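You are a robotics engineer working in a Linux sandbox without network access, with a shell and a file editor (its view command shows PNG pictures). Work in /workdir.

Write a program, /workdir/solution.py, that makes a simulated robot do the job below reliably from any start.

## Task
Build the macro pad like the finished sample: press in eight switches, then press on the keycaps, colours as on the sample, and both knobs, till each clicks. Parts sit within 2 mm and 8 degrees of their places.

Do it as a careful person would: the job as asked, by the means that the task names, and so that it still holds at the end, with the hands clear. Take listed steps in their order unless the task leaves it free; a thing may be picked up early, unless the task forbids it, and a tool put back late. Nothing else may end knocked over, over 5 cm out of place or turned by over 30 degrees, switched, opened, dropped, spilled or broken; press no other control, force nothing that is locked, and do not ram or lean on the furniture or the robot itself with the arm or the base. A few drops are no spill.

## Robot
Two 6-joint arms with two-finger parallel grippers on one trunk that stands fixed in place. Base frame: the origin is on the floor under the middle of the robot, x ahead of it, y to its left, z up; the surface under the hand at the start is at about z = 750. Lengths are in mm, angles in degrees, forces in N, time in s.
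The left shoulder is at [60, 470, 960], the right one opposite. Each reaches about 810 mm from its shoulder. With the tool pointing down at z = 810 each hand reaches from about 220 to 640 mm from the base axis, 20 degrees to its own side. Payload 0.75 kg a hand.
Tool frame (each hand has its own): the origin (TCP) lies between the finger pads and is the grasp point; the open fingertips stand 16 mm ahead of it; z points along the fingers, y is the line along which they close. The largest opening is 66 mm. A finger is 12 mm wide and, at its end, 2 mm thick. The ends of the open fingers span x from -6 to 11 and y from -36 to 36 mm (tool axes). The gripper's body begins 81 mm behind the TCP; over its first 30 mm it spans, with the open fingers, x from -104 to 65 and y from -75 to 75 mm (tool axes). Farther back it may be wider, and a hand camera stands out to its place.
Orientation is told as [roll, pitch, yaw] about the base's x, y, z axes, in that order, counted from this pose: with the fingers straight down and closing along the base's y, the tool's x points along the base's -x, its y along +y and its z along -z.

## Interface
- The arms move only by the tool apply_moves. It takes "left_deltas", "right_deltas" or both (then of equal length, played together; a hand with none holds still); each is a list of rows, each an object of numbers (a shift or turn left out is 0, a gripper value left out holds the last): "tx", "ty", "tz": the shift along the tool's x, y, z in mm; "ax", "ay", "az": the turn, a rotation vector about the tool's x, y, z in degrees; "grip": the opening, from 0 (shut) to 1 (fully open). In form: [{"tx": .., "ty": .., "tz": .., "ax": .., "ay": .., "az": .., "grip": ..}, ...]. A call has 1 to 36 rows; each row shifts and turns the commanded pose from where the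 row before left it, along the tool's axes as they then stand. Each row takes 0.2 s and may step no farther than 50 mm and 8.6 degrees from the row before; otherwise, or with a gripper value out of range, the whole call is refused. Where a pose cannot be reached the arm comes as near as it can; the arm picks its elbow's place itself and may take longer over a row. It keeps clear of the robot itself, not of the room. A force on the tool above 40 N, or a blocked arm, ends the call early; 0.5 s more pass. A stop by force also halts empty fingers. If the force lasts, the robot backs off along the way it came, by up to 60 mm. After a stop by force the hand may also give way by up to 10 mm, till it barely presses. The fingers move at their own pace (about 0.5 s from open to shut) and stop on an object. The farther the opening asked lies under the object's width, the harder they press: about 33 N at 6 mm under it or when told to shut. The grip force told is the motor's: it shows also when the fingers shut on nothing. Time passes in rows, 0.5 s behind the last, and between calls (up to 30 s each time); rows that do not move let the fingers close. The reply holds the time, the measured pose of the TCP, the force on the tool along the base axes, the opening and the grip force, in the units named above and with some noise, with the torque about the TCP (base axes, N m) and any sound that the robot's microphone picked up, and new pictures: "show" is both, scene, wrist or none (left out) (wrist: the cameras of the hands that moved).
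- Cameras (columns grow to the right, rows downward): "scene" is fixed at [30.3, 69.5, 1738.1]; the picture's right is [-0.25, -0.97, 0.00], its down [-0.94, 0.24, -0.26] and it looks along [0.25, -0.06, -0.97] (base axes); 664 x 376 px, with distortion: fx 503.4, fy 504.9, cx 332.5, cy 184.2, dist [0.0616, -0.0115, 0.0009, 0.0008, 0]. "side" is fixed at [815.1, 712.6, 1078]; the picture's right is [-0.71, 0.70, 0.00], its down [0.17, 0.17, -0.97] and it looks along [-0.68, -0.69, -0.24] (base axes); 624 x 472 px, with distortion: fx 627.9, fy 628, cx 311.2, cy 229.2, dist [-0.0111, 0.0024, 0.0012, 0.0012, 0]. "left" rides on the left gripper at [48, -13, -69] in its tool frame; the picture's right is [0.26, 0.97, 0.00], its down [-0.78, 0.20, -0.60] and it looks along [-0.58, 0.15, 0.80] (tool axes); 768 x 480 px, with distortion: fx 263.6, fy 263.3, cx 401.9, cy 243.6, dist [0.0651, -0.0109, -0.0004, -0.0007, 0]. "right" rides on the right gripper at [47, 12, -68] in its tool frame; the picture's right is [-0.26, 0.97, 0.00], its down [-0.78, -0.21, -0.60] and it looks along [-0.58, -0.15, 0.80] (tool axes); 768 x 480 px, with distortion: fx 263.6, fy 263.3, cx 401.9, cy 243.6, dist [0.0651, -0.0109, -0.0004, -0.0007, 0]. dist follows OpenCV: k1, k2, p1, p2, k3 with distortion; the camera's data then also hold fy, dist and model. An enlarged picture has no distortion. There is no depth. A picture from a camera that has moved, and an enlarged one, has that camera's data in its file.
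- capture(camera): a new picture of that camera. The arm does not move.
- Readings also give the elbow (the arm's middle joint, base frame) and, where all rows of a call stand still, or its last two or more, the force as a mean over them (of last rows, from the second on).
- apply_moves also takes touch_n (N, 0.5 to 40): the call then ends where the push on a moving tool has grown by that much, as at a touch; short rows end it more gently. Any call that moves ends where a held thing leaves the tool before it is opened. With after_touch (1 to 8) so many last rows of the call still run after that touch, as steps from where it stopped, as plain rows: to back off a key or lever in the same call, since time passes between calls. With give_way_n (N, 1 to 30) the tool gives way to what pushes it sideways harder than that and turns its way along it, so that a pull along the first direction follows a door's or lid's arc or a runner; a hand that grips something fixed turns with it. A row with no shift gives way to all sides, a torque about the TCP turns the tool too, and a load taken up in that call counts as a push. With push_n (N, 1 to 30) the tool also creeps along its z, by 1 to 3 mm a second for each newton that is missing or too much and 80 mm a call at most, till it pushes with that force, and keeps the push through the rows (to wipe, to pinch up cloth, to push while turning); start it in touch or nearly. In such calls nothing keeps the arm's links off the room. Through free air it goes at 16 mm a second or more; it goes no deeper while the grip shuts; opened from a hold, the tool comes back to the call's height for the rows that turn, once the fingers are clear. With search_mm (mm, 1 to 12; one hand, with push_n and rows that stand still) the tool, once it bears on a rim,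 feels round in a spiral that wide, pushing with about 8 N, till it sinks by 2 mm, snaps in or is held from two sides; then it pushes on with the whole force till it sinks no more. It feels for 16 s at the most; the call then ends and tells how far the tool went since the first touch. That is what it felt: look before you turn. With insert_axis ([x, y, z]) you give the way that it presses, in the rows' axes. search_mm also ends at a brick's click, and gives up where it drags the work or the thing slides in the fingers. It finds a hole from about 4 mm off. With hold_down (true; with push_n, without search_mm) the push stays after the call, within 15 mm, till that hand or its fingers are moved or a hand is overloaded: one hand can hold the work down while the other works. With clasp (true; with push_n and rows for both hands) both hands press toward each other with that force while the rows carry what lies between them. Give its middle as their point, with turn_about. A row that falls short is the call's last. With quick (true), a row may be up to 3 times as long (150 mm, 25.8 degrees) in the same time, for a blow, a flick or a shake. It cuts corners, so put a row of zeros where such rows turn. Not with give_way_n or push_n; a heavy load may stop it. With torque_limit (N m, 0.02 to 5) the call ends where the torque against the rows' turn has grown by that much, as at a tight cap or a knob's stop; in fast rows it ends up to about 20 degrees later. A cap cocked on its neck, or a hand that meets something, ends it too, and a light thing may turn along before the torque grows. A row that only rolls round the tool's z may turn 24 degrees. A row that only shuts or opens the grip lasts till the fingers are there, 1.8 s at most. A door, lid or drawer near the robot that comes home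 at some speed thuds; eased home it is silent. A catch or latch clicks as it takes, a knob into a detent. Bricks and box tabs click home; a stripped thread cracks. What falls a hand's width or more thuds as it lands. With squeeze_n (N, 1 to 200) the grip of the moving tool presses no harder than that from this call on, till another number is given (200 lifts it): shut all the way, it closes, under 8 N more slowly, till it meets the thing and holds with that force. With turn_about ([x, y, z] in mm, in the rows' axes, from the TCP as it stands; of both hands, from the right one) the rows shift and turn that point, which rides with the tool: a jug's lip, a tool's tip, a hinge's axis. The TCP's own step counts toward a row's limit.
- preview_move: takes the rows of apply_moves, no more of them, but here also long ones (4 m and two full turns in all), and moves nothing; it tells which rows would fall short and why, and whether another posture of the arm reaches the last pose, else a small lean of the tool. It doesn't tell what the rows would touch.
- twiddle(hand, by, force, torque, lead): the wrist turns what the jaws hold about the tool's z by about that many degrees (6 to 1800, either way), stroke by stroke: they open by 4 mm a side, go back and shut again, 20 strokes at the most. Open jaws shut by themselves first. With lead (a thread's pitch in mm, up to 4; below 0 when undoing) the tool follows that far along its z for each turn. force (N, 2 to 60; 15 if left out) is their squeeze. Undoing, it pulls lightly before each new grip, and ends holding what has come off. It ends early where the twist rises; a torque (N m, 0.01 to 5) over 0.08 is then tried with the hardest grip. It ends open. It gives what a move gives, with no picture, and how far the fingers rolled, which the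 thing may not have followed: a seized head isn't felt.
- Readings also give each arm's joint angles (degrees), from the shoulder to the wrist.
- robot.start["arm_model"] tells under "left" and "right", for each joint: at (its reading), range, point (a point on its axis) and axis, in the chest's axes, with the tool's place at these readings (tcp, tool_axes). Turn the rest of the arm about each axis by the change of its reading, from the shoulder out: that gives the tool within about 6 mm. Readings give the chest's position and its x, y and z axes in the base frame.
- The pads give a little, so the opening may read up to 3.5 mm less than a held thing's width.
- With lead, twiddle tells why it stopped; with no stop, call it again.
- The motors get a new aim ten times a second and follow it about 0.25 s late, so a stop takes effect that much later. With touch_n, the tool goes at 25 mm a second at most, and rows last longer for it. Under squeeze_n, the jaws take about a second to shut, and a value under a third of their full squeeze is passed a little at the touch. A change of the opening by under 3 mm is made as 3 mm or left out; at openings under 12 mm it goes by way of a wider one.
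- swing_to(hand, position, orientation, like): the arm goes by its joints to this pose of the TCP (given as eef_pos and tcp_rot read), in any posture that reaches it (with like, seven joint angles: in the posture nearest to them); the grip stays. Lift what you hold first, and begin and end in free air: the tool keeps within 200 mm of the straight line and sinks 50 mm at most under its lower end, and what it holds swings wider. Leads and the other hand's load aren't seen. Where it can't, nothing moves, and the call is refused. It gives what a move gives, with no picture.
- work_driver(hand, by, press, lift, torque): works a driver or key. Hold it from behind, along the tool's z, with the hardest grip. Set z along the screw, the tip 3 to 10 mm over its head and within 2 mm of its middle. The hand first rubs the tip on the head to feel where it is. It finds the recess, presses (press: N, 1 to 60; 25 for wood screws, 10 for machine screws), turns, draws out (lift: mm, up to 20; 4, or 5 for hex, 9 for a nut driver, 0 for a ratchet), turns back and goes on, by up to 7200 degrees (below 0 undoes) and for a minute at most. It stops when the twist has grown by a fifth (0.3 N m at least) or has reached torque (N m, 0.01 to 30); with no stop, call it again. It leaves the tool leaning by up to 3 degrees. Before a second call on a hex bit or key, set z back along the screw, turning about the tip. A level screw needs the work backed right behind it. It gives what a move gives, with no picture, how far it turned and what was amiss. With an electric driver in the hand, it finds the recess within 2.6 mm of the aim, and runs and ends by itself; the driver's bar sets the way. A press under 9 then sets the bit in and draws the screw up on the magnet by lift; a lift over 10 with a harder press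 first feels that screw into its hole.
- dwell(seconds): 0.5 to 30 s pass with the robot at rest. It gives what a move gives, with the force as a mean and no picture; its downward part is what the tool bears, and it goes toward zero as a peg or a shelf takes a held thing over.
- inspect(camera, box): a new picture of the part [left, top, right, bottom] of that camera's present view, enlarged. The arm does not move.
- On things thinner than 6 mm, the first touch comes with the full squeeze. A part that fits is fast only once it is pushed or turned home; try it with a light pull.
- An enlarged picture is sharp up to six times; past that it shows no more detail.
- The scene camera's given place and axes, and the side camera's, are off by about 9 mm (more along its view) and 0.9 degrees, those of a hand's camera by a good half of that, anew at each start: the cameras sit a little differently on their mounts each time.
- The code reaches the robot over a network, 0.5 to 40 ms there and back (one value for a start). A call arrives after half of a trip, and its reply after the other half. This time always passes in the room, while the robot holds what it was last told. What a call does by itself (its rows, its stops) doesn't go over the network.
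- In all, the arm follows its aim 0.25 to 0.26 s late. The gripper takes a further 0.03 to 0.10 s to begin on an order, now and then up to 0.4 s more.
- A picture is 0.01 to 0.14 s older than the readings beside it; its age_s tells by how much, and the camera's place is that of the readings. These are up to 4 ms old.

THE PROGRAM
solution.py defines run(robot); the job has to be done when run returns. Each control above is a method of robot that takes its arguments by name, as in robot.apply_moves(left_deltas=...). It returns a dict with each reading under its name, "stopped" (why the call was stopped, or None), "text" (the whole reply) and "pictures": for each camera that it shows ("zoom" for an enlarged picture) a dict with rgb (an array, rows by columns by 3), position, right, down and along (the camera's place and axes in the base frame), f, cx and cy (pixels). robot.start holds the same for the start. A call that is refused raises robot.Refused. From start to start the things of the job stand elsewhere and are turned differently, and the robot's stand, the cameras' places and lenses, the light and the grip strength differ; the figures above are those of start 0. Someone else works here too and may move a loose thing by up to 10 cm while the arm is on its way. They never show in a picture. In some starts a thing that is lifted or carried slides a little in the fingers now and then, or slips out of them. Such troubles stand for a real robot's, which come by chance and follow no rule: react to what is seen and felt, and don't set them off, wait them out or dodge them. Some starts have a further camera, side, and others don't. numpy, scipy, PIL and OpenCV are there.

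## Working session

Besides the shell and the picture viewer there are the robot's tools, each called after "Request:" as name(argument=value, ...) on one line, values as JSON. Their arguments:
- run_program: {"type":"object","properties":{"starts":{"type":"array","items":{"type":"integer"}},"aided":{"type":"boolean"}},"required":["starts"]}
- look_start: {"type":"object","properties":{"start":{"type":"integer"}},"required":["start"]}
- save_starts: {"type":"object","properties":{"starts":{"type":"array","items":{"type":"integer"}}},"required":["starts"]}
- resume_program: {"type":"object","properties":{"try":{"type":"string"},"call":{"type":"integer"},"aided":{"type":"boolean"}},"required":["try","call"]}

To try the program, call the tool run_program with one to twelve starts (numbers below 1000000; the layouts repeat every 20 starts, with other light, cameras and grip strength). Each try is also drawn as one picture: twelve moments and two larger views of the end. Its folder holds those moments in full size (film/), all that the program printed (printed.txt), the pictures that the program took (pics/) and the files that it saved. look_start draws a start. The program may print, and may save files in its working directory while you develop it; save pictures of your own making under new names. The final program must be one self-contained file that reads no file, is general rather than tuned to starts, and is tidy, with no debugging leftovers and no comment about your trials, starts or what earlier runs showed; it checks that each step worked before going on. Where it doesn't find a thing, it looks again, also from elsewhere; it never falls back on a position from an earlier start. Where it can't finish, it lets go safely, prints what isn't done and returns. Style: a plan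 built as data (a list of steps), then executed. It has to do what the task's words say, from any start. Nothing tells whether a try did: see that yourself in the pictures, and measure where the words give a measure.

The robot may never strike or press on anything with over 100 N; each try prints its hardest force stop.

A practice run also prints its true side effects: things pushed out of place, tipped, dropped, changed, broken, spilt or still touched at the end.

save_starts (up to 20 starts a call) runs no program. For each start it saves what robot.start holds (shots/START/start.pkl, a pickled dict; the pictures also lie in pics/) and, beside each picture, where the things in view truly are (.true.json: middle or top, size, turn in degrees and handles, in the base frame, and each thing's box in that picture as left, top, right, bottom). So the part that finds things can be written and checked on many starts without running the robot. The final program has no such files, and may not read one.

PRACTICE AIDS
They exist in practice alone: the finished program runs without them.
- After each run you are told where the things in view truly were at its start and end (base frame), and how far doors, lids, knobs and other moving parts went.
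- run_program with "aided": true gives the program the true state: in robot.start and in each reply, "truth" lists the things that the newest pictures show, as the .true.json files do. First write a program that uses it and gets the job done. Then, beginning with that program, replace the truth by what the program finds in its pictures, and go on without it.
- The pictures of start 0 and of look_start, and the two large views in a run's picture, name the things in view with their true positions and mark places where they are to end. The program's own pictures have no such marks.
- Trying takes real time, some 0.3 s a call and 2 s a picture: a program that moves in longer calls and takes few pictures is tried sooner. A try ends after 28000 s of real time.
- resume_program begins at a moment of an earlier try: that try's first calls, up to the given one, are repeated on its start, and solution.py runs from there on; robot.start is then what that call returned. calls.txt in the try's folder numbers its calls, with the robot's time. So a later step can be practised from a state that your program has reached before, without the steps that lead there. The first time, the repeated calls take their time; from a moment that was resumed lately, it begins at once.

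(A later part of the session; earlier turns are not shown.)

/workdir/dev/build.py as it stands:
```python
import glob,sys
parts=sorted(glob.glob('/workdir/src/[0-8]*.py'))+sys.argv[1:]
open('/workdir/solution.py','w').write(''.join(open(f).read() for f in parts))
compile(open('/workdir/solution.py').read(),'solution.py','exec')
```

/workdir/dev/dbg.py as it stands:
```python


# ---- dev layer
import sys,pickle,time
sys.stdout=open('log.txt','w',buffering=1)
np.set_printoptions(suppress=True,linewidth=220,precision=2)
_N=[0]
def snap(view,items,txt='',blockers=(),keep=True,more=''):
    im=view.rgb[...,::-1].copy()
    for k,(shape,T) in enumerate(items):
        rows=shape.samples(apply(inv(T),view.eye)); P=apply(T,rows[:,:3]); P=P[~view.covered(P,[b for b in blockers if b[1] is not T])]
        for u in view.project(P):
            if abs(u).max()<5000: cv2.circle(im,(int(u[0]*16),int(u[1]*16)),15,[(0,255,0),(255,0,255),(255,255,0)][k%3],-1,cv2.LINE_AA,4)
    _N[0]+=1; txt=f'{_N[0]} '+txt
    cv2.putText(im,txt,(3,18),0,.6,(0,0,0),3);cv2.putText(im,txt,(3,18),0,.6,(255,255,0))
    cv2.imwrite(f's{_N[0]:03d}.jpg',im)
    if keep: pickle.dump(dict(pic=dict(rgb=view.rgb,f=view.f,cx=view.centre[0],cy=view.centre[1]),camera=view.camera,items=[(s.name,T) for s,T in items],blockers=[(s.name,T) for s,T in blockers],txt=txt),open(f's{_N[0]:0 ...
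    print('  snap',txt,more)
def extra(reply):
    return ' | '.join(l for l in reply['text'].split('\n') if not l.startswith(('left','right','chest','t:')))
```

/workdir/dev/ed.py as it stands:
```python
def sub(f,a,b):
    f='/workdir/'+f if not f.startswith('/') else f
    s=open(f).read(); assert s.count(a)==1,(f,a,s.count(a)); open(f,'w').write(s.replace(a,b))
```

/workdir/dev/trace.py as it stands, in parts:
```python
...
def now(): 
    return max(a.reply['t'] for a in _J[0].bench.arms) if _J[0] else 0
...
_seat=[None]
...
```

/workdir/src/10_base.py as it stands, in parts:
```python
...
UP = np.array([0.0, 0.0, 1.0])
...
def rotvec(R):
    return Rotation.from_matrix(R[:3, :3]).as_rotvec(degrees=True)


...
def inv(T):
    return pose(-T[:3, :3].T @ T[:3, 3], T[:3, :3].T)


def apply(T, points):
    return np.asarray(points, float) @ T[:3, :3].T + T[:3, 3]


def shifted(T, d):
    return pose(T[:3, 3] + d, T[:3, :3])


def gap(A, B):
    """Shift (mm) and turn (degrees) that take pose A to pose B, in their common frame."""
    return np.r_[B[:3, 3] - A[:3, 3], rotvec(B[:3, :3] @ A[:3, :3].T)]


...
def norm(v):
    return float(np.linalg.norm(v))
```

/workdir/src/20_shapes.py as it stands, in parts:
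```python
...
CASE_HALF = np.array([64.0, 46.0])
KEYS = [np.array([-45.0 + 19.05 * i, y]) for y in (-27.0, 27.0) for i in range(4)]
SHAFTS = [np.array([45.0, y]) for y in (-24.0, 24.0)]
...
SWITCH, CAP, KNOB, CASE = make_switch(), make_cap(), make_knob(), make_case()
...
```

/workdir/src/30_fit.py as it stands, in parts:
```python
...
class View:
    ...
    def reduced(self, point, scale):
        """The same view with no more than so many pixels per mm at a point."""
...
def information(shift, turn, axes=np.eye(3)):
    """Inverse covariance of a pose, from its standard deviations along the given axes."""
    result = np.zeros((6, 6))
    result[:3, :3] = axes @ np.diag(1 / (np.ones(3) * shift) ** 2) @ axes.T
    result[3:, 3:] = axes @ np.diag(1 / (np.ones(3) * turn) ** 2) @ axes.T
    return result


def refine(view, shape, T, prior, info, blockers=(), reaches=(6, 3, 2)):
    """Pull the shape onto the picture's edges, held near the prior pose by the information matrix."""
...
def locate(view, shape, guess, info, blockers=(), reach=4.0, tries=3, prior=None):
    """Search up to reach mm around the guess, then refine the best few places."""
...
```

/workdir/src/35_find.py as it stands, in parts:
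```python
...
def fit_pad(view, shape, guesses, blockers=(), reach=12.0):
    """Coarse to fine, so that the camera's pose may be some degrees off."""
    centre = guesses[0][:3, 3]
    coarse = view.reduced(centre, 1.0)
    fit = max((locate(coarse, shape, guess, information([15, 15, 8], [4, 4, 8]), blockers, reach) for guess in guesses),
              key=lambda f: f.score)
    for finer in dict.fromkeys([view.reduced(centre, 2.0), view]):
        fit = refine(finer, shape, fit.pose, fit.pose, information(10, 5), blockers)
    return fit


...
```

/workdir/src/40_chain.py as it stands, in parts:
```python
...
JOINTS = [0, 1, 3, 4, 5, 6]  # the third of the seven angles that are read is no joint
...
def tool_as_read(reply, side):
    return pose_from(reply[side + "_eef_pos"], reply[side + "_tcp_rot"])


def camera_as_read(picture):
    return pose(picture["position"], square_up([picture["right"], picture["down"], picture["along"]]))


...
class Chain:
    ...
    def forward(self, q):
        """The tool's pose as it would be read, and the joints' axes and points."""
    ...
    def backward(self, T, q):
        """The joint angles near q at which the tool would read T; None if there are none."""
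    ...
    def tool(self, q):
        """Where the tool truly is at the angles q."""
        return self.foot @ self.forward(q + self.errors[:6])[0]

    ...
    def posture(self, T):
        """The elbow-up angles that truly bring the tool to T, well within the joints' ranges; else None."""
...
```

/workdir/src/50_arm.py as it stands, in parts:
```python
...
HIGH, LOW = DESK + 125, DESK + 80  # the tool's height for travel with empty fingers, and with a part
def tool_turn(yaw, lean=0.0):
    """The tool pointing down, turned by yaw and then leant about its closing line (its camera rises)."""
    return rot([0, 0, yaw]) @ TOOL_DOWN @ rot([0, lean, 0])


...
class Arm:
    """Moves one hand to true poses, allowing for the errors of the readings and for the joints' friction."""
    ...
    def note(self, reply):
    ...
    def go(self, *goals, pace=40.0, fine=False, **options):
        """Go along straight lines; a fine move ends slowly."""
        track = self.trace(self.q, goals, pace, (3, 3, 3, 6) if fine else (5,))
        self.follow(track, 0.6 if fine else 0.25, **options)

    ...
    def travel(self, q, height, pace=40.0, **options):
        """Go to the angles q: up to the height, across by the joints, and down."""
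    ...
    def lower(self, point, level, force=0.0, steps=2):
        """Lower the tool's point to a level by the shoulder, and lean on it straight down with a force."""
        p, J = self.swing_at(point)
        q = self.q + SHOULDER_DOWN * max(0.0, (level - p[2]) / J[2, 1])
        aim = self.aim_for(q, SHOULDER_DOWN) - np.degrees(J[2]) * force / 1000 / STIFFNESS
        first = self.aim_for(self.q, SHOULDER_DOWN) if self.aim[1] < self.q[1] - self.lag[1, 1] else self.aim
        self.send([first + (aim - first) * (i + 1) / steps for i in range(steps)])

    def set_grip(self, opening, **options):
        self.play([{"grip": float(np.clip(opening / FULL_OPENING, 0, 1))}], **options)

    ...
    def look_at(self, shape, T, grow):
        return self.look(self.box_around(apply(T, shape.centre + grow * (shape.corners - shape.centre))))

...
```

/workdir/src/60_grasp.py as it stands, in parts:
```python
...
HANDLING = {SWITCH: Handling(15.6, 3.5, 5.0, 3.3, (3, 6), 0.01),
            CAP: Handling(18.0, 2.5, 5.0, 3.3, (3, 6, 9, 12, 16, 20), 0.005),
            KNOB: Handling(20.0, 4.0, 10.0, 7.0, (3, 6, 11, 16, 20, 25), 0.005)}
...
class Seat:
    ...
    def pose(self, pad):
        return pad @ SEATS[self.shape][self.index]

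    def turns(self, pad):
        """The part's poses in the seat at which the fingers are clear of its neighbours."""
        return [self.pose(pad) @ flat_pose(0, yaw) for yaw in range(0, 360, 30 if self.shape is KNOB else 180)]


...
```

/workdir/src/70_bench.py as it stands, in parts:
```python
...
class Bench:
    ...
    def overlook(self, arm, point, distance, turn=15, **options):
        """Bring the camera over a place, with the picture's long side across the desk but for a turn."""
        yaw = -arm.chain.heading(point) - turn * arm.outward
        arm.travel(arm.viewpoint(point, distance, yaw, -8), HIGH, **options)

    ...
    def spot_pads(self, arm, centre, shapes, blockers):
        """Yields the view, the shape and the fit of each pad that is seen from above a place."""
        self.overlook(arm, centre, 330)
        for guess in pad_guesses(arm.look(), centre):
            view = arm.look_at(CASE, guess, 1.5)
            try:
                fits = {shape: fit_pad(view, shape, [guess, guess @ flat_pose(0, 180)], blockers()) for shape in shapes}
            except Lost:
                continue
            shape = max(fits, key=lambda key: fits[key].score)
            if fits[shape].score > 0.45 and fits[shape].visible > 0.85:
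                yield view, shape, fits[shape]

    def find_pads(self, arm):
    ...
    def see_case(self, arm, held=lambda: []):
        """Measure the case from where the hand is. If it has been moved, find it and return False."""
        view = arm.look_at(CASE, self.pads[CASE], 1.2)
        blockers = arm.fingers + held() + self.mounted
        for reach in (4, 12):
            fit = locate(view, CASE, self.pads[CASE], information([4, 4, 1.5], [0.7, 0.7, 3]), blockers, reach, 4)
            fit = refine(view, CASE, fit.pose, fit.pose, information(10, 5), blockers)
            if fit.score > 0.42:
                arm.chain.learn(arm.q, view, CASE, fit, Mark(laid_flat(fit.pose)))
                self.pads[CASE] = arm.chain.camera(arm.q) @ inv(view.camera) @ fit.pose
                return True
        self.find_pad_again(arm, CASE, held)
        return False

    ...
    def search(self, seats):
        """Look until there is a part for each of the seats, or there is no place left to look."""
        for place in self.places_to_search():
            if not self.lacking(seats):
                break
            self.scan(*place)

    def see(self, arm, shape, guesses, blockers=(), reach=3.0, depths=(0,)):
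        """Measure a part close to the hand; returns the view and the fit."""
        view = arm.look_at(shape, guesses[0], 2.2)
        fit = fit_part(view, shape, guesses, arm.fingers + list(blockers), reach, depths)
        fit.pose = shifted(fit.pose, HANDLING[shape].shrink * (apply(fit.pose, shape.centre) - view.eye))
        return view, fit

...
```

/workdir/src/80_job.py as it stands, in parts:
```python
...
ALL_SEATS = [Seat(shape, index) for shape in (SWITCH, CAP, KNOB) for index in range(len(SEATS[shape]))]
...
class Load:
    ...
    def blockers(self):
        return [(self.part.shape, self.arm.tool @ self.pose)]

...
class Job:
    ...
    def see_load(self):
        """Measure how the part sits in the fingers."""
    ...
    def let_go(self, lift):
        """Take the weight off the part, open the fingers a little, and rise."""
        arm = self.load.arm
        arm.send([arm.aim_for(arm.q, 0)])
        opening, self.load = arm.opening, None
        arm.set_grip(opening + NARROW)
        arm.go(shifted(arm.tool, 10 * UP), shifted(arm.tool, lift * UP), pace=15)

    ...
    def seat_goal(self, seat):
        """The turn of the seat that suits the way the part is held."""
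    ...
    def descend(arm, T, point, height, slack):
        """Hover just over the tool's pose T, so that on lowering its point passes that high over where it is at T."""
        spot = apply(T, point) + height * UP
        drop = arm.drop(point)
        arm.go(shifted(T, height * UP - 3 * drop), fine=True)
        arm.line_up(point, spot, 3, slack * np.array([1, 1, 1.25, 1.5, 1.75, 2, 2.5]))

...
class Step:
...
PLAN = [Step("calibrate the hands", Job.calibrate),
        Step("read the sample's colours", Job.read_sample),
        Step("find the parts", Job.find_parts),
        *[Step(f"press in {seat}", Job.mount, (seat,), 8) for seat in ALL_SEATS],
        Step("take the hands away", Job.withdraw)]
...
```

View /workdir/dev/o.png

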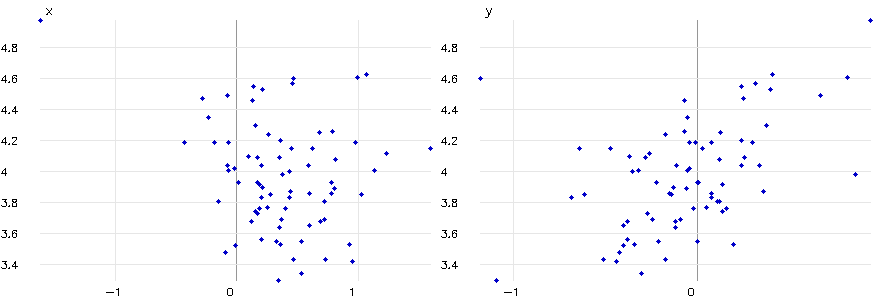

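```bash
cd /workdir/dev; python3 - <<'E'
from ed import sub
f='src/35_find.py'
sub(f,'''    for finer in dict.fromkeys([view.reduced(centre, 2.0), view]):
        fit = refine(finer, shape, fit.pose, fit.pose, information(10, 5), blockers)
    return fit
''','''    return unslipped(view, shape, fit, blockers)


def unslipped(view, shape, fit, blockers):
    """Refine a pad's fit, trying also one key's pitch to either side, where many of its edges match as well."""
    coarse = view.reduced(fit.pose[:3, 3], 2.0)
    starts = [fit.pose @ pose([shift, 0, 0]) for shift in (0, -PITCH, PITCH)]
    fit = max((refine(coarse, shape, T, T, information(10, 5), blockers) for T in starts), key=lambda f: f.score)
    return refine(view, shape, fit.pose, fit.pose, information(10, 5), blockers)
''')
sub('src/20_shapes.py','''KEYS = [np.array([-45.0 + 19.05 * i, y])''','''PITCH = 19.05
KEYS = [np.array([-45.0 + PITCH * i, y])''')
f='src/70_bench.py'
sub(f,'''        """Yields the view, the shape and the fit of each pad that is seen from above a place."""
        self.overlook(arm, centre, 330)
''','''        """The view, the shape and the fit of each pad that is seen from above a place."""
        self.overlook(arm, centre, 330)
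        found = []
''')
sub(f,'''            if fits[shape].score > 0.45 and fits[shape].visible > 0.85:
                yield view, shape, fits[shape]
''','''            if fits[shape].score > 0.48 and fits[shape].visible > 0.85:
                found.append((view, shape, fits[shape]))
        return sorted(found, key=lambda sighting: -sighting[2].score)
''')
sub(f,'''            fit = refine(view, CASE, fit.pose, fit.pose, information(10, 5), blockers)
            if fit.score > 0.42:
''','''            fit = unslipped(view, CASE, fit, blockers)
            if fit.score > 0.42:
''')
E
cat > exp8.py <<'E'

def rel(job,seat,tag):
    load,arm=job.load,job.load.arm
    time.sleep(.15)
    v=arm.look_at(CASE,job.bench.pads[CASE],1.2); b=arm.fingers+load.blockers()+job.bench.mounted
    f=locate(v,CASE,job.bench.pads[CASE],information([4,4,1.5],[.7,.7,3]),b,3,3); f=refine(v,CASE,f.pose,f.pose,information(10,5),b)
    v2,g=job.bench.see(arm,seat.shape,[arm.tool@load.pose],reach=2)
    a=apply(inv(seat.pose(job.bench.pads[CASE])),apply(arm.tool,load.foot)); c=apply(inv(seat.pose(f.pose)),g.pose[:3,3]); d=apply(inv(seat.pose(f.pose)),apply(arm.tool,load.foot))
    print(f'REL {tag} read {a.round(2)} seen {c.round(2)} caseonly {d.round(2)} rot {rotvec(inv(min(seat.turns(f.pose),key=lambda P:norm(gap(P,g.pose)[3:])))@g.pose).round(1)} sc {f.score:.2f} v{f.visible:.2f} {g.score:.2f}')
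    snap(v,[(CASE,f.pose),(seat.shape,g.pose)],'rel '+tag,b,keep=True)
def insert(self,seat):
    _seat[0]=seat; print('INSERT',seat,now())
    load, arm, handling = self.load, self.load.arm, HANDLING[seat.shape]
    arm.travel(arm.posture(shifted(self.seat_goal(seat), (handling.rim + 30) * UP) @ inv(load.pose)), LOW)
    self.see_load(); self.bench.see_case(arm, load.blockers)
    goal, clicks = self.seat_goal(seat), arm.clicks
    self.descend(arm, goal @ inv(load.pose), load.foot, handling.rim - 0.5, 0.4)
    rel(self,seat,'hover')
    arm.lower(load.foot, goal[2, 3] + handling.rim - 2.5, 0, 3)
    rel(self,seat,'F0')
    for force in handling.pushes:
        arm.lower(load.foot, apply(arm.tool, load.foot)[2] - (1.5 if force < 4 else 0), force)
    rel(self,seat,'F6')
    if arm.clicks > clicks: self.clicked.add(seat)
    self.bench.filled[seat] = load.part
    self.let_go(30)
Job.insert=insert
PLAN[2]=Step('find',lambda job:job.bench.search(ALL_SEATS[:8]))
PLAN[3:]=[Step(str(s),Job.mount,(s,),1) for s in ALL_SEATS[:8]]+[PLAN[-1]]
E
cd ..; python3 dev/build.py dev/dbg.py dev/trace.py dev/exp8.py
```

```text
(no output)
```

Request:
run_program(starts=[0,2,7,24])

```text
start 0: the program ran to its end; ended at 154 s after 186 calls; force stops 0; side effects: none; picture: runs/021_start0/film.png
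truly, at the start (base frame, mm): macro pad case middle [411.0, 113.0, 765.0], turned -81.0 degrees; key switch middle [257.0, 90.0, 758.0], turned 14.0 degrees; red blank keycap middle [359.0, -159.0, 755.0], turned 97.0 degrees; key switch middle [248.0, 283.0, 758.0], turned -62.0 degrees; white blank keycap middle [293.0, -94.0, 760.0], turned -177.0 degrees; key switch middle [467.0, 324.0, 758.0], turned 106.0 degrees; teal blank keycap middle [286.0, -225.0, 755.0], turned 29.0 degrees; key switch middle [494.0, 133.0, 758.0], turned 38.0 degrees; yellow blank keycap middle [290.0, 239.0, 755.0], turned 11.0 degrees; key switch middle [441.0, 219.0, 758.0], turned 11.0 degrees; teal blank keycap middle [260.0, 46.0, 755.0], turned 174.0 degrees; key switch middle [310.0, 357.0, 758.0], turned 115.0 degrees; yellow blank keycap middle [351.0, -203.0, 755.0], turned -147.0 degrees; key switch middle [256.0, 432.0, 758.0], turned 20.0 degrees; white blank keycap middle [357.0, 214.0, 755.0], turned -72.0 degrees; key switch middle [226.0, 379.0, 758.0], turned 21.0 degrees
truly, at the end (base frame, mm): macro pad case middle [411.0, 113.0, 765.0], turned -81.0 degrees; key switch middle [377.0, 153.0, 771.0], turned 10.0 degrees; red blank keycap middle [359.0, -159.0, 755.0], turned 97.0 degrees; key switch middle [248.0, 283.0, 758.0], turned -62.0 degrees; white blank keycap middle [293.0, -94.0, 760.0], turned -177.0 degrees; key switch middle [380.0, 134.0, 773.0], turned 98.0 degrees; teal blank keycap middle [286.0, -225.0, 755.0], turned 29.0 degrees; key switch middle [494.0, 133.0, 758.0], turned 38.0 degrees; yellow blank keycap middle [290.0, 239.0, 755.0], turned 11.0 degrees; key switch middle [441.0, 219.0, 758.0], turned 11.0 degrees; teal blank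 keycap middle [260.0, 46.0, 755.0], turned 174.0 degrees; key switch middle [310.0, 357.0, 758.0], turned 115.0 degrees; yellow blank keycap middle [351.0, -203.0, 755.0], turned -147.0 degrees; key switch middle [256.0, 432.0, 758.0], turned 20.0 degrees; white blank keycap middle [357.0, 214.0, 755.0], turned -72.0 degrees; key switch middle [226.0, 379.0, 758.0], turned 21.0 degrees

start 2: the program ran to its end; ended at 365 s after 400 calls; force stops 0; side effects: none; picture: runs/021_start2/film.png
truly, at the start (base frame, mm): macro pad case middle [398.0, 114.0, 765.0], turned -82.0 degrees; key switch middle [271.0, 119.0, 758.0], turned -91.0 degrees; red blank keycap middle [337.0, -197.0, 755.0], turned 46.0 degrees; key switch middle [484.0, 413.0, 758.0], turned 2.0 degrees; white blank keycap middle [298.0, 73.0, 755.0], turned -103.0 degrees; key switch middle [443.0, 420.0, 758.0], turned -126.0 degrees; teal blank keycap middle [262.0, -86.0, 760.0], turned 162.0 degrees; key switch middle [329.0, 460.0, 758.0], turned 166.0 degrees; yellow blank keycap middle [473.0, 252.0, 755.0], turned -42.0 degrees; key switch middle [310.0, 166.0, 758.0], turned 15.0 degrees; teal blank keycap middle [379.0, -137.0, 755.0], turned -136.0 degrees; key switch middle [231.0, 93.0, 758.0], turned 130.0 degrees; yellow blank keycap middle [236.0, 256.0, 755.0], turned -21.0 degrees; key switch middle [241.0, 159.0, 758.0], turned -90.0 degrees; white blank keycap middle [242.0, 0.0, 760.0], turned 120.0 degrees; key switch middle [502.0, 362.0, 758.0], turned 25.0 degrees
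truly, at the end (base frame, mm): macro pad case middle [397.0, 115.0, 765.0], turned -81.0 degrees; key switch middle [363.0, 155.0, 771.0], turned -171.0 degrees; red blank keycap middle [337.0, -197.0, 755.0], turned 46.0 degrees; key switch middle [419.0, 145.0, 771.0], turned -82.0 degrees; white blank keycap middle [298.0, 73.0, 755.0], turned -103.0 degrees; key switch middle [366.0, 136.0, 771.0], turned -170.0 degrees; teal blank keycap middle [262.0, -86.0, 760.0], turned 162.0 degrees; key switch middle [372.0, 99.0, 771.0], turned -171.0 degrees; yellow blank keycap middle [473.0, 252.0, 755.0], turned -42.0 degrees; key switch middle [422.0, 126.0, 771.0], turned 9.0 degrees; teal blank keycap middle [379.0, -137.0, 755.0], turned -136.0 degrees; key switch middle [425.0, 107.0, 771.0], turned -171.0 degrees; yellow blank keycap middle [236.0, 256.0, 755.0], turned -21.0 degrees; key switch middle [369.0, 117.0, 771.0], turned 9.0 degrees; white blank keycap middle [242.0, 0.0, 760.0], turned 120.0 degrees; key switch middle [416.0, 164.0, 771.0], turned 99.0 degrees

start 7: the program ran to its end; ended at 395 s after 424 calls; force stops 0; side effects: none; picture: runs/021_start7/film.png
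truly, at the start (base frame, mm): macro pad case middle [395.0, 30.0, 765.0], turned -90.0 degrees; key switch middle [460.0, 195.0, 758.0], turned 132.0 degrees; red blank keycap middle [328.0, -318.0, 755.0], turned 178.0 degrees; key switch middle [489.0, -21.0, 758.0], turned 149.0 degrees; white blank keycap middle [317.0, -159.0, 760.0], turned 51.0 degrees; key switch middle [291.0, 375.0, 758.0], turned -132.0 degrees; teal blank keycap middle [305.0, 126.0, 755.0], turned -54.0 degrees; key switch middle [421.0, 119.0, 758.0], turned 87.0 degrees; yellow blank keycap middle [373.0, -240.0, 755.0], turned 155.0 degrees; key switch middle [480.0, 19.0, 758.0], turned 132.0 degrees; teal blank keycap middle [380.0, -286.0, 755.0], turned -123.0 degrees; key switch middle [316.0, 40.0, 758.0], turned -31.0 degrees; yellow blank keycap middle [240.0, -309.0, 755.0], turned -105.0 degrees; key switch middle [492.0, 273.0, 758.0], turned 7.0 degrees; white blank keycap middle [240.0, -23.0, 755.0], turned -11.0 degrees; key switch middle [230.0, 59.0, 758.0], turned -45.0 degrees
truly, at the end (base frame, mm): macro pad case middle [395.0, 30.0, 765.0], turned -90.0 degrees; key switch middle [368.0, 37.0, 771.0], turned 91.0 degrees; red blank keycap middle [328.0, -318.0, 755.0], turned 178.0 degrees; key switch middle [422.0, 18.0, 771.0], turned 0.0 degrees; white blank keycap middle [317.0, -159.0, 760.0], turned 51.0 degrees; key switch middle [368.0, 18.0, 771.0], turned -180.0 degrees; teal blank keycap middle [305.0, 126.0, 755.0], turned -54.0 degrees; key switch middle [368.0, 56.0, 771.0], turned 90.0 degrees; yellow blank keycap middle [373.0, -240.0, 755.0], turned 155.0 degrees; key switch middle [422.0, 37.0, 771.0], turned 90.0 degrees; teal blank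 keycap middle [380.0, -286.0, 755.0], turned -123.0 degrees; key switch middle [368.0, 75.0, 771.0], turned -90.0 degrees; yellow blank keycap middle [240.0, -309.0, 755.0], turned -105.0 degrees; key switch middle [422.0, 75.0, 771.0], turned 0.0 degrees; white blank keycap middle [240.0, -23.0, 755.0], turned -11.0 degrees; key switch middle [422.0, 56.0, 771.0], turned -90.0 degrees

start 24: the program ran to its end; ended at 426 s after 425 calls; force stops 0; side effects: none; picture: runs/021_start24/film.png
truly, at the start (base frame, mm): macro pad case middle [418.0, 154.0, 765.0], turned -86.0 degrees; key switch middle [313.0, 190.0, 758.0], turned 178.0 degrees; red blank keycap middle [243.0, -159.0, 759.0], turned 149.0 degrees; key switch middle [314.0, 55.0, 758.0], turned -101.0 degrees; white blank keycap middle [296.0, -202.0, 755.0], turned 169.0 degrees; key switch middle [474.0, 276.0, 758.0], turned -140.0 degrees; teal blank keycap middle [245.0, -221.0, 755.0], turned -13.0 degrees; key switch middle [500.0, 57.0, 758.0], turned 175.0 degrees; yellow blank keycap middle [259.0, 221.0, 755.0], turned -79.0 degrees; key switch middle [227.0, 430.0, 758.0], turned 32.0 degrees; teal blank keycap middle [373.0, -138.0, 755.0], turned -101.0 degrees; key switch middle [220.0, 113.0, 758.0], turned -151.0 degrees; yellow blank keycap middle [310.0, 145.0, 755.0], turned -24.0 degrees; key switch middle [350.0, 427.0, 758.0], turned -123.0 degrees; white blank keycap middle [356.0, -181.0, 755.0], turned 130.0 degrees; key switch middle [238.0, 184.0, 758.0], turned 19.0 degrees
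truly, at the end (base frame, mm): macro pad case middle [418.0, 154.0, 765.0], turned -85.0 degrees; key switch middle [391.0, 159.0, 771.0], turned 95.0 degrees; red blank keycap middle [243.0, -159.0, 759.0], turned 149.0 degrees; key switch middle [389.0, 178.0, 771.0], turned -175.0 degrees; white blank keycap middle [296.0, -202.0, 755.0], turned 169.0 degrees; key switch middle [392.0, 140.0, 771.0], turned -85.0 degrees; teal blank keycap middle [245.0, -221.0, 755.0], turned -13.0 degrees; key switch middle [446.0, 144.0, 771.0], turned 95.0 degrees; yellow blank keycap middle [259.0, 221.0, 755.0], turned -79.0 degrees; key switch middle [443.0, 182.0, 771.0], turned 95.0 degrees; teal blank keycap middle [373.0, -138.0, 755.0], turned -101.0 degrees; key switch middle [444.0, 163.0, 771.0], turned -85.0 degrees; yellow blank keycap middle [310.0, 145.0, 755.0], turned -24.0 degrees; key switch middle [388.0, 197.0, 771.0], turned -85.0 degrees; white blank keycap middle [356.0, -181.0, 755.0], turned 130.0 degrees; key switch middle [441.0, 201.0, 771.0], turned 95.0 degrees
```

```bash
cd /workdir; for d in runs/021_*; do echo $d; grep "REL\|press switch\|END\|Not done\|^switch\|Error" $d/log.txt | cut -c1-150 | sed 's/caseonly.*rot/rot/; s/snap [0-9]* //; s/ t [0-9.]*$//' | head -25; done
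```

```text
runs/021_start0
REL hover read [0.66 1.16 7.27] seen [0.52 1.09 7.47] rot [-0.1 -0.1 -0.3] sc 0.55 v0.45 0.66
REL F0 read [-0.8   0.66  4.14] seen [-0.91  0.62  4.15] rot [-0.3  0.3 -0.4] sc 0.53 v0.47 0.67
REL F6 read [-0.39  0.73  3.68] seen [-0.47  0.55  3.76] rot [-0.2  0.3 -0.4] sc 0.54 v0.47 0.67
  press switch 0.71 v1.00 [385.8 152.9 764.5] yaw -80 tilt 1 moved [ 0.1 -0.1  1.   0.6  0.2  0.3]
REL hover read [1.68 1.4  8.05] seen [1.85 1.61 7.88] rot [-1.1 -0.8 -0.1] sc 0.66 v0.61 0.63
REL F0 read [1.27 1.45 5.79] seen [1.56 1.66 5.9 ] rot [-1.  -0.9  0.1] sc 0.67 v0.60 0.62
REL F6 read [1.33 1.53 5.4 ] seen [1.52 1.67 5.7 ] rot [-1.6 -0.   0.3] sc 0.66 v0.60 0.62
  press switch 0.29 v1.00 [388.3 133.8 767. ] yaw -73 tilt 4 moved [ 0.5 -0.5  4.4 -0.5 -3.3  7.4]
switch 2: switch 2 doesn't click
Not done: switch 2; switch 3; switch 4; switch 5; switch 6; switch 7; switch 8
END t 154.0 calls 188 clicked 1
runs/021_start2
REL hover read [0.79 1.23 7.86] seen [0.42 1.46 7.62] rot [ 0.  -0.2 -0. ] sc 0.52 v0.52 0.67
REL F0 read [-0.42  0.79  4.34] seen [-0.97  0.54  4.21] rot [-0.2  0.2 -0. ] sc 0.42 v0.55 0.68
REL F6 read [-0.14  0.89  3.98] seen [-0.59  0.66  3.86] rot [-0.2  0.2 -0. ] sc 0.42 v0.56 0.68
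  press switch 0.70 v1.00 [374.2 152.  764.4] yaw -82 tilt 1 moved [ 0.1 -0.4  0.9  0.5  0.1 -0.2]
REL hover read [0.72 1.4  6.7 ] seen [0.75 1.38 6.96] rot [-0.1 -0.  -0.7] sc 0.63 v0.50 0.69
REL F0 read [-0.18  0.76  3.84] seen [-0.34  0.73  3.76] rot [-0.3  0.3 -0.7] sc 0.61 v0.48 0.70
REL F6 read [-0.2   0.74  3.53] seen [-0.37  0.58  3.66] rot [-0.3  0.4 -0.6] sc 0.62 v0.48 0.68
  press switch 0.69 v1.00 [376.9 133.6 766.3] yaw -83 tilt 6 moved [ 0.1  0.1  2.6  5.9  1.3 -0.5]
REL hover read [0.05 1.06 7.2 ] seen [-0.21  1.24  6.78] rot [-0.3  0.1  0.4] sc 0.72 v0.49 0.66
REL F0 read [-0.15  0.53  4.41] seen [-0.5   0.78  4.1 ] rot [-0.4  0.   0.3] sc 0.72 v0.47 0.67
REL F6 read [0.02 0.52 3.83] seen [-0.43  0.51  3.68] rot [ 0.1 -0.   0.2] sc 0.73 v0.47 0.65
  press switch 0.68 v1.00 [379.9 114.3 764.4] yaw -82 tilt 1 moved [ 0.2  0.1  0.7  0.3 -0.5  0.3]
REL hover read [2.21 1.88 8.2 ] seen [2.23 1.95 8.59] rot [0.2 0.1 0.3] sc 0.57 v0.41 0.63
REL F0 read [1.14 0.88 4.73] seen [1.23 1.01 4.85] rot [ 0.7 -0.4  0.2] sc 0.53 v0.42 0.64
REL F6 read [1.07 0.87 4.64] seen [1.12 1.03 4.87] rot [ 0.5 -0.5  0.2] sc 0.53 v0.41 0.63
  press switch 0.70 v1.00 [382.   95.9 764.6] yaw -81 tilt 0 moved [-0.1 -0.   1.3 -0.1 -0.4  0.5]
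REL hover read [2.04 1.65 7.91] seen [1.98 1.29 7.15] rot [ 0.3 -0.  -0. ] sc 0.55 v0.37 0.58
REL F0 read [0.14 0.85 4.34] seen [-0.47  0.08  3.1 ] rot [0.6 0.2 0.4] sc 0.56 v0.40 0.61
REL F6 read [0.13 0.84 4.19] seen [-0.51  0.05  3.03] rot [0.5 0.3 0.5] sc 0.57 v0.40 0.60
  press switch 0.70 v1.00 [427.3 159.8 764.6] yaw -82 tilt 0 moved [ 0.1  0.1  1.3 -0.1  0.1 -0. ]
REL hover read [0.06 1.31 7.57] seen [-0.    1.12  7.41] rot [ 0.1  0.2 -0.6] sc 0.49 v0.45 0.66
REL F0 read [-0.5   0.69  4.35] seen [-0.5   0.46  4.3 ] rot [-0.1  0.3 -0.7] sc 0.44 v0.46 0.64
REL F6 read [-0.18  0.87  3.9 ] seen [-0.1   0.57  3.76] rot [ 0.1  0.3 -0.6] sc 0.45 v0.47 0.64
  press switch 0.65 v1.00 [431.  140.8 766.3] yaw -82 tilt 5 moved [ 0.6 -0.2  2.8  1.7 -4.2 -0.4]
REL hover read [1.33 1.39 8.3 ] seen [1.48 1.36 8.17] rot [ 0.5  0.4 -0.1] sc 0.59 v0.35 0.67
runs/021_start24
REL hover read [0.73 1.84 8.59] seen [1.02 1.61 7.97] rot [0.  0.2 0.1] sc 0.65 v0.51 0.58
REL F0 read [-0.19  0.42  4.88] seen [-0.03  0.57  4.11] rot [ 0.4 -0.1 -0. ] sc 0.69 v0.50 0.58
REL F6 read [-0.43 -0.61  1.93] seen [-0.23 -0.37  1.42] rot [ 0.9  0.  -0.1] sc 0.67 v0.48 0.56
  press switch 0.74 v1.00 [384.7 198.  764.3] yaw -86 tilt 0 moved [-0.4  0.3  1.2 -0.3  0.   0.1]
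REL hover read [-0.48  0.61  6.48] seen [-0.46  0.58  6.39] rot [-0.  -0.   0.1] sc 0.62 v0.50 0.69
REL F0 read [-0.77  0.13  4.22] seen [-0.73  0.13  4.16] rot [-0.2  0.1  0.2] sc 0.60 v0.49 0.68
REL F6 read [-0.07  0.21  3.71] seen [-0.01  0.19  3.33] rot [-0.1 -0.2  0.1] sc 0.62 v0.51 0.70
  press switch 0.74 v1.00 [386.3 177.9 764.3] yaw -86 tilt 0 moved [ 0.2 -0.5  0.7  0.2 -0.2  0.2]
REL hover read [0.21 1.14 7.72] seen [0.22 0.51 6.63] rot [0.  0.2 0.2] sc 0.74 v0.52 0.69
REL F0 read [-0.26  0.22  4.9 ] seen [-0.47 -0.11  3.81] rot [-0.1  0.3  0.1] sc 0.71 v0.51 0.70
REL F6 read [-0.05  0.46  4.33] seen [-0.01 -0.09  3.18] rot [-0.   0.2  0.2] sc 0.72 v0.52 0.69
  press switch 0.72 v1.00 [387.9 159.1 764.4] yaw -86 tilt 0 moved [ 0.1 -0.   0.6  0.2 -0.2  0.3]
REL hover read [0.23 1.64 7.57] seen [0.32 1.71 7.35] rot [-0.1 -0.5  0.9] sc 0.67 v0.39 0.68
REL F0 read [-0.34  1.15  5.37] seen [-0.02  1.4   5.19] rot [ 0.1 -0.5  0.9] sc 0.67 v0.38 0.68
REL F6 read [-0.32  1.    5.16] seen [-0.07  1.09  4.92] rot [ 0.2 -0.5  0.9] sc 0.65 v0.40 0.68
  press switch 0.73 v1.00 [389.1 141.  764.2] yaw -86 tilt 0 moved [-0.1  0.1  1.  -0.1 -0.2  0.3]
REL hover read [-0.88 -0.65  7.01] seen [-0.81 -0.27  6.88] rot [ 0.6  0.6 -0. ] sc 0.43 v0.48 0.69
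REL F0 read [-1.15 -0.7   4.22] seen [-1.15 -0.71  4.27] rot [ 0.4  0.7 -0. ] sc 0.42 v0.49 0.68
REL F6 read [-0.61 -0.43  4.09] seen [-0.72 -0.31  3.93] rot [ 0.7  0.5 -0. ] sc 0.44 v0.49 0.69
  press switch 0.73 v1.00 [438.9 201.4 764.3] yaw -85 tilt 0 moved [ 0.2 -0.2  0.5  0.2  0.3  0.8]
REL hover read [0.18 1.51 7.82] seen [0.94 1.85 7.98] rot [-0.  -0.6 -0.1] sc 0.62 v0.36 0.60
REL F0 read [-1.58  0.44  3.8 ] seen [-0.96  0.58  3.91] rot [ 0.3 -1.  -0.3] sc 0.65 v0.35 0.66
REL F6 read [-1.04 -0.32  3.42] seen [-0.41 -0.14  3.25] rot [ 0.5 -0.8 -0.1] sc 0.65 v0.36 0.66
  press switch 0.67 v1.00 [439.8 183.5 764.5] yaw -85 tilt 0 moved [-0.3  0.3  1.  -0.4  0.3  1. ]
REL hover read [-1.11  1.63  7.71] seen [-0.81  1.5   7.93] rot [-0.1 -0.1 -0.3] sc 0.66 v0.35 0.62
runs/021_start7
REL hover read [-0.22  1.21  6.22] seen [-0.66  0.96  6.34] rot [0.1 0.3 0.2] sc 0.50 v0.50 0.65
REL F0 read [-0.37  0.85  3.58] seen [-0.84  0.69  3.98] rot [0.2 0.3 0.3] sc 0.48 v0.52 0.65
REL F6 read [-0.25  0.85  3.49] seen [-0.7   0.61  3.97] rot [0.1 0.3 0.3] sc 0.48 v0.52 0.66
  press switch 0.71 v1.00 [373.4  76.4 764. ] yaw -90 tilt 0 moved [ 0.2 -0.2  1.   0.5 -0.1  0.3]
REL hover read [0.24 0.88 7.66] seen [0.07 0.57 8.14] rot [ 0.  -0.3  0.1] sc 0.57 v0.50 0.67
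REL F0 read [-1.13  0.25  3.92] seen [-1.26 -0.28  4.49] rot [-0.3  0.  -0.1] sc 0.52 v0.52 0.69
REL F6 read [-0.31  0.24  3.2 ] seen [-0.66 -0.15  3.9 ] rot [-0.2 -0.  -0.1] sc 0.52 v0.52 0.68
  press switch 0.71 v1.00 [373.8  57.3 764. ] yaw -90 tilt 0 moved [ 0.3 -0.3  0.8  0.4 -0.2 -0. ]
REL hover read [-0.06  1.12  7.24] seen [-0.25  0.85  7.2 ] rot [-0.1  0.2  0. ] sc 0.69 v0.55 0.70
REL F0 read [-0.78  0.86  4.09] seen [-0.93  0.68  4.15] rot [-0.2  0.2 -0.1] sc 0.70 v0.53 0.70
REL F6 read [-0.56  0.94  3.7 ] seen [-0.66  0.65  3.81] rot [-0.1  0.3 -0.1] sc 0.70 v0.53 0.70
  press switch 0.71 v1.00 [373.7  37.9 764.1] yaw -89 tilt 0 moved [ 0.3 -0.1  0.8  0.2 -0.4  0.5]
REL hover read [0.97 1.48 8.09] seen [1.   1.47 8.18] rot [ 0.1 -0.1  0.5] sc 0.75 v0.56 0.67
REL F0 read [-0.02  0.57  3.61] seen [0.22 0.7  3.9 ] rot [-0.1  0.1  0.5] sc 0.75 v0.56 0.69
REL F6 read [0.11 0.41 3.47] seen [0.24 0.46 3.8 ] rot [-0.2  0.1  0.4] sc 0.76 v0.56 0.70
  press switch 0.67 v1.00 [373.9  18.8 765.8] yaw -90 tilt 5 moved [ 0.6 -0.2  2.6  0.4 -5.6 -0.1]
REL hover read [1.02 0.69 7.13] seen [1.88 1.08 7.66] rot [-0.8 -0.2 -0. ] sc 0.58 v0.43 0.60
REL F0 read [0.31 0.11 3.75] seen [1.13 0.56 4.42] rot [-0.3 -0.7 -0.1] sc 0.62 v0.43 0.57
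REL F6 read [-0.27  0.17  3.19] seen [0.48 0.6  3.8 ] rot [-0.4 -0.8 -0.1] sc 0.61 v0.42 0.59
  press switch 0.74 v1.00 [426.9  76.5 764.3] yaw -90 tilt 0 moved [-0.2  0.3  1.2 -0.3  0.1  0. ]
REL hover read [-0.7   0.61  5.47] seen [0.18 0.65 5.51] rot [-0.1 -2.8 -0.4] sc 0.48 v0.49 0.72
REL F0 read [-1.06  0.76  4.01] seen [-0.27  0.68  4.28] rot [-0.1 -2.5 -0.5] sc 0.48 v0.49 0.71
REL F6 read [-0.95  0.78  3.83] seen [-0.18  0.65  4.02] rot [-0.2 -2.5 -0.5] sc 0.48 v0.49 0.72
  press switch 0.71 v1.00 [427.5  57.2 763.9] yaw -90 tilt 0 moved [ 0.3 -0.2  0.7  0.1  0.1 -0. ]
REL hover read [0.1  1.63 7.98] seen [0.03 1.21 7.9 ] rot [ 0.2 -0.6 -0.5] sc 0.74 v0.35 0.60
```

```bash
cd /workdir; grep -v "snap.*rel\|snap.*wrap\|scan\|cal " runs/021_start2/log.txt | sed -n '22,62p' | cut -c1-170;  grep -v "snap.*rel\|scan\|cal " runs/021_start0/log.txt | tail -32 | cut -c1-170; grep -h lined runs/021*/log.txt | awk '{print $(NF-4)}' | tr '\n' ' '
```

```text
    cap [246.5 256.1 749.2] yaw 68 tilt 0 m 0.16 [ 0.21 -0.98]
    switch [339.1 457.4 753.4] yaw -14 tilt 1 m 0.12 
PICK switch [280.1 116.5 752.6] yaw -2 tilt 0 by left lean 0 yaw -2 strain 0.0 t 87.3 call 112
  snap 17 confirm switch 0.71 v1.00 [280.9 117.9 748.7] yaw -2 tilt 0 moved [ 0.9  1.4 -3.9 -0.3  0.1  0. ] t 90.9
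  snap 18 pick switch 0.73 v1.00 [280.9 117.9 749.9] yaw -2 tilt 0 moved [-0.1 -0.   1.2 -0.1  0.1 -0.1] t 92.7
  snap 19 pick switch 0.73 v1.00 [280.9 118.1 749.2] yaw -2 tilt 0 moved [ 0.   0.2 -0.7  0.1 -0.   0.1] t 94.1
  snap 20 pick switch 0.72 v1.00 [281.1 117.9 749.9] yaw -2 tilt 0 moved [ 0.2 -0.3  0.7 -0.1 -0.  -0. ] t 95.5
   held 14.6 [ 1.6  0.  -0.8]
INSERT switch 1 96.5
  snap 21 see_load switch 0.64 v0.85 [374.6 152.7 799.1] yaw -82 tilt 0 moved [ 0.9  0.4  0.1  0.3 -0.2 -0.1] t 100.1
  snap 22 case 0.55 v0.48 [407.  111.6 767.8] yaw -82 tilt 0 moved [ 0.06 -0.11 -0.18  0.11  0.13 -0.07] sd [0.08 0.09 0.13 0.11 0.25 0.07]
     lined miss [0.21 0.25] h 3.5 tries 1.0 stretch 444 tilt 1
REL hover read [0.79 1.23 7.86] seen [0.42 1.46 7.62] caseonly [0.46 1.53 7.53] rot [ 0.  -0.2 -0. ] sc 0.52 v0.52 0.67
     F0 at [-0.18 -0.01  4.72] f [-4.   2.1  4.5] op 14.6
REL F0 read [-0.42  0.79  4.34] seen [-0.97  0.54  4.21] caseonly [-0.93  0.6   4.14] rot [-0.2  0.2 -0. ] sc 0.42 v0.55 0.68
     F3 at [-0.06  0.08  4.52] f [-2.5  1.7  6.9] op 14.6
     F6 at [0.15 0.15 4.32] f [0.7 0.  8.5] op 14.6
REL F6 read [-0.14  0.89  3.98] seen [-0.59  0.66  3.86] caseonly [-0.55  0.71  3.78] rot [-0.2  0.2 -0. ] sc 0.42 v0.56 0.68
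PRESS switch 1 t 110.9
  snap 29 case 0.52 v0.56 [407.1 111.6 768.5] yaw -82 tilt 0 moved [ 0.08  0.06  0.62 -0.05 -0.11  0.  ] sd [0.06 0.08 0.12 0.11 0.22 0.07]
  snap 30 press switch 0.70 v1.00 [374.2 152.  764.4] yaw -82 tilt 1 moved [ 0.1 -0.4  0.9  0.5  0.1 -0.2] t 110.9
     lined miss [-0.14 -0.24] h 3.1 tries 0.0 stretch 443 tilt 1
     F0 at [ 0.17 -0.48 17.48] f [-3.5  2.9  3.9] op 0.0
     F3 at [ 0.07 -0.47 17.38] f [-3.7  4.2  4.3] op 0.0
     F6 at [ 0.04 -0.45 17.3 ] f [-0.1 -0.7  7.9] op 0.0
     F9 at [-0.16 -0.46 17.09] f [ 0.3 -0.4  9.5] op 0.0
   !! 118.6 ['heard: snap'] None
     F12 at [-0.35 -0.43 15.9 ] f [ 3.  -2.8 11. ] op 0.0
PICK switch [453.9 416.7 752.1] yaw 53 tilt 1 by left lean 0 yaw -37 strain 0.0 t 119.8 call 148
  snap 31 confirm switch 0.74 v1.00 [455.6 416.4 749.4] yaw 54 tilt 0 moved [ 1.7 -0.4 -2.7 -0.9  1.1  0.4] t 123.5
  snap 32 pick switch 0.67 v1.00 [455.7 416.3 749.8] yaw 54 tilt 0 moved [ 0.1 -0.1  0.4 -0.   0.1  0. ] t 125.2
  snap 33 pick switch 0.67 v1.00 [455.8 416.4 749.8] yaw 54 tilt 0 moved [ 0.1  0.1 -0.1  0.   0.  -0.1] t 126.7
   held 14.6 [1.  0.  0.7]
INSERT switch 2 127.7
  snap 34 see_load switch 0.62 v0.85 [376.3 135.5 799.9] yaw -81 tilt 1 moved [ 0.7  0.6  0.6 -0.1  0.3  0.3] t 130.8
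  snap 35 case 0.66 v0.50 [407.1 111.5 768.2] yaw -82 tilt 0 moved [-0.08 -0.09 -0.22  0.06  0.37 -0.1 ] sd [0.07 0.05 0.12 0.13 0.25 0.07]
     lined miss [ 0.26 -0.46] h 2.5 tries 4.1 stretch 459 tilt 0
REL hover read [0.72 1.4  6.7 ] seen [0.75 1.38 6.96] caseonly [0.81 1.46 6.79] rot [-0.1 -0.  -0.7] sc 0.63 v0.50 0.69
     F0 at [0.3  0.52 4.02] f [-3.9  3.   3.2] op 14.6
REL F0 read [-0.18  0.76  3.84] seen [-0.34  0.73  3.76] caseonly [-0.28  0.81  3.61] rot [-0.3  0.3 -0.7] sc 0.61 v0.48 0.70
     F3 at [0.27 0.54 3.94] f [-1.7  0.6  6.5] op 14.6
PICK switch [474.5 323.9 753.6] yaw 16 tilt 0 by left lean 0 yaw 106 strain 0.0 t 116.9 call 147
  snap 30 confirm switch 0.72 v1.00 [474.4 324.7 749.6] yaw 15 tilt 0 moved [-0.1  0.8 -4.   0.  -0.3 -0.1] t 124.0
  snap 31 pick switch 0.57 v1.00 [474.9 324.7 750.3] yaw 15 tilt 1 moved [ 0.5  0.   0.7 -0.1 -0.5 -0.3] t 125.8
  snap 32 pick switch 0.60 v1.00 [475.2 324.5 750.1] yaw 15 tilt 1 moved [ 0.4 -0.3 -0.3  0.1  0.2  0.3] t 127.2
  snap 33 pick switch 0.64 v1.00 [474.6 324.7 750.2] yaw 16 tilt 1 moved [-0.6  0.3  0.2 -0.   0.2  0.1] t 128.6
   held 14.3 [-0.1  0.  -0.9]
INSERT switch 2 129.8
  snap 34 see_load switch 0.61 v0.86 [388.2 135.  797.1] yaw 99 tilt 1 moved [ 0.3  0.2 -0.4 -0.7 -0.5  0.1] t 132.5
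  snap 35 case 0.75 v0.69 [418.9 112.8 766.9] yaw -81 tilt 1 moved [-0.68 -0.12 -1.79  0.09 -0.57  0.11] sd [0.04 0.05 0.17 0.24 0.27 0.08]
     lined miss [0.02 0.33] h 3.3 tries 0.0 stretch 466 tilt 1
REL hover read [1.68 1.4  8.05] seen [1.85 1.61 7.88] caseonly [1.71 1.36 7.36] rot [-1.1 -0.8 -0.1] sc 0.66 v0.61 0.63
     F0 at [0.78 0.8  5.7 ] f [-3.9  4.9  5.7] op 14.3
REL F0 read [1.27 1.45 5.79] seen [1.56 1.66 5.9 ] caseonly [1.45 1.42 5.39] rot [-1.  -0.9  0.1] sc 0.67 v0.60 0.62
     F3 at [0.9  0.88 5.59] f [-1.6  3.9  9.9] op 14.3
     F6 at [0.92 0.8  5.27] f [-1.2  1.1 14.1] op 14.3
REL F6 read [1.33 1.53 5.4 ] seen [1.52 1.67 5.7 ] caseonly [1.37 1.38 5.03] rot [-1.6 -0.   0.3] sc 0.66 v0.60 0.62
PRESS switch 2 t 141.3
  snap 42 case 0.73 v0.65 [418.7 113.  767.8] yaw -81 tilt 1 moved [-0.08  0.2   0.79 -0.05  0.12 -0.  ] sd [0.04 0.06 0.16 0.23 0.25 0.08]
  snap 43 press switch 0.29 v1.00 [388.3 133.8 767. ] yaw -73 tilt 4 moved [ 0.5 -0.5  4.4 -0.5 -3.3  7.4] t 141.3
     lined miss [-0.87  0.26] h 2.6 tries 0.0 stretch 463 tilt 1
     F0 at [-0.03 -0.64 18.18] f [ 0.4 -0.9  3.5] op 0.3
     F3 at [-0.14 -0.73 17.88] f [-2.7  3.   5.3] op 0.3
     F6 at [-0.11 -0.7  17.76] f [-1.5  1.  10.3] op 0.3
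     F9 at [-0.09 -0.6  17.65] f [ 2.4 -2.4 13.9] op 0.3
     F12 at [-0.19 -0.58 17.76] f [ 3.4 -2.6 19.2] op 0.3
     F16 at [-0.18 -0.55 17.56] f [ 2.3 -1.4 20.1] op 0.3
     F20 at [-0.1  -0.67 17.46] f [ 2.3 -1.8 23.9] op 0.3
     F25 at [-0.06 -0.54 17.27] f [ 5.4 -3.5 29.9] op 0.3
     F30 at [-0.08 -0.63 17.27] f [ 2.4 -2.3 33.8] op 0.3
switch 2: switch 2 doesn't click
Not done: switch 2; switch 3; switch 4; switch 5; switch 6; switch 7; switch 8
END t 154.0 calls 188 clicked 1
2.1 0.0 0.0 0.0 1.0 0.0 4.1 0.0 1.1 0.0 1.0 0.0 0.0 1.1 2.1 0.0 4.1 0.0 6.1 0.0 2.1 0.0 3.1 0.0 4.1 0.0 5.1 1.0 7.1 0.0 7.1 1.0 7.1 1.0 5.1 0.0 4.1 0.0 1.0 0.0 1.0 0.0 5.1 0.0 4.1 0.0 2.1 2.0 2.1 1.1 4.1 1.0 
```

```bash
cd /workdir; ls runs/021_start2/pics | sed -n '150,156p'; cat runs/021_start2/pics/$(ls runs/021_start2/pics | grep json | sed -n '80p'); echo; cat runs/021_start2/pics/000_left.json; echo; sed -n '118,135p' runs/021_start2/calls.txt | cut -c1-260; python3 - <<'E'
import pickle
s=pickle.load(open('shots/2/start.pkl','rb'))
print({k:v for k,v in s['pictures']['left'].items() if k!='rgb'}); print(s['left_eef_pos'],s['left_tcp_rot'])
E
```

```text
113_zoom.png
114_zoom.json
114_zoom.png
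115_zoom.json
115_zoom.png
117_zoom.json
117_zoom.png
{"position": [397.3, 255.9, 1080.9], "right": [-0.0213, 0.9996, 0.0205], "down": [0.8769, 0.0088, 0.4805], "along": [0.4801, 0.0281, -0.8767], "f": 1590.4, "cx": 927.3, "cy": 536.7, "age_s": 0.125}
{"position": [374.9, 304.3, 1129.8], "right": [-0.256, 0.9666, 0.0063], "down": [0.781, 0.203, 0.5906], "along": [0.5695, 0.156, -0.807], "f": 263.6, "cx": 401.9, "cy": 243.6, "fy": 263.3, "dist": [0.0651, -0.0109, -0.0004, -0.0007, 0], "model": "radial", "age_s": 0.116}
118 94.2 s inspect
119 95.5 s apply_moves
120 95.6 s inspect
121 96.5 s apply_moves
122 100.1 s apply_moves
123 100.2 s inspect
124 100.2 s inspect
125 101.9 s apply_moves
126 103.6 s apply_moves
127 103.8 s inspect
128 103.9 s inspect
129 105.1 s apply_moves
130 105.3 s inspect
131 105.4 s inspect
132 106.4 s apply_moves
133 107.3 s apply_moves
134 107.5 s inspect
135 107.6 s inspect
{'position': array([ 374.9,  304.3, 1129.8]), 'right': array([-0.256 ,  0.9666,  0.0063]), 'down': array([0.781 , 0.203 , 0.5906]), 'along': array([ 0.5695,  0.156 , -0.807 ]), 'f': 263.6, 'cx': 401.9, 'cy': 243.6, 'fy': 263.3, 'dist': array([ 0.0651, -0.0109, -0.0004, -0.0007,  0.    ]), 'model': 'radial', 'age_s': 0.116}
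[421.4, 317.2, 1059.7] [0.3, 0.5, -0.1]
```

```bash
cd /workdir; cat > dev/exp9.py <<'E'

def run(robot):
    L=Arm(robot,'left'); ch=L.chain
    def cmp(tag):
        r=L.reply; A=tool_as_read(r,'left')
        p=robot.inspect(camera='left',box=[300,150,428,230])['pictures']['zoom']; B=camera_as_read(p)@inv(ch.mount)
        qj=np.array(r['left_joint angles'])[JOINTS]; C=ch.forward(qj)[0]
        print(tag,r['t'],A[:3,3],'cam-read',gap(A,B),'fk-read',gap(A,C),'dq',ch.backward(B,L.q)-L.q)
    cmp('start')
    for i in range(3): L.note(robot.dwell(seconds=4)); cmp('dwell')
    T=pose([375,152,830],tool_turn(-82)); L.travel(L.posture(T),HIGH); cmp('there')
    for i in range(3): L.note(robot.dwell(seconds=6)); cmp('dwell')
    for d in ((0,0,-10),(0,0,-3),(0,0,-3),(3,0,0),(0,-19,0),(0,-19,0),(54,0,0),(0,19,0),(0,19,0),(-54,0,16)):
        T=shifted(T,d); L.go(T,fine=True); cmp(str(d))
    for y in (-60,-30,0,30,98): L.travel(L.posture(pose(T[:3,3],tool_turn(y))),800); cmp(f'yaw{y}')
    L.travel(L.posture(pose([375,152,830],tool_turn(-82))),800); cmp('back')
    L.set_grip(10); cmp('grip')
E
python3 dev/build.py dev/dbg.py dev/exp9.py
```

```text
(no output)
```

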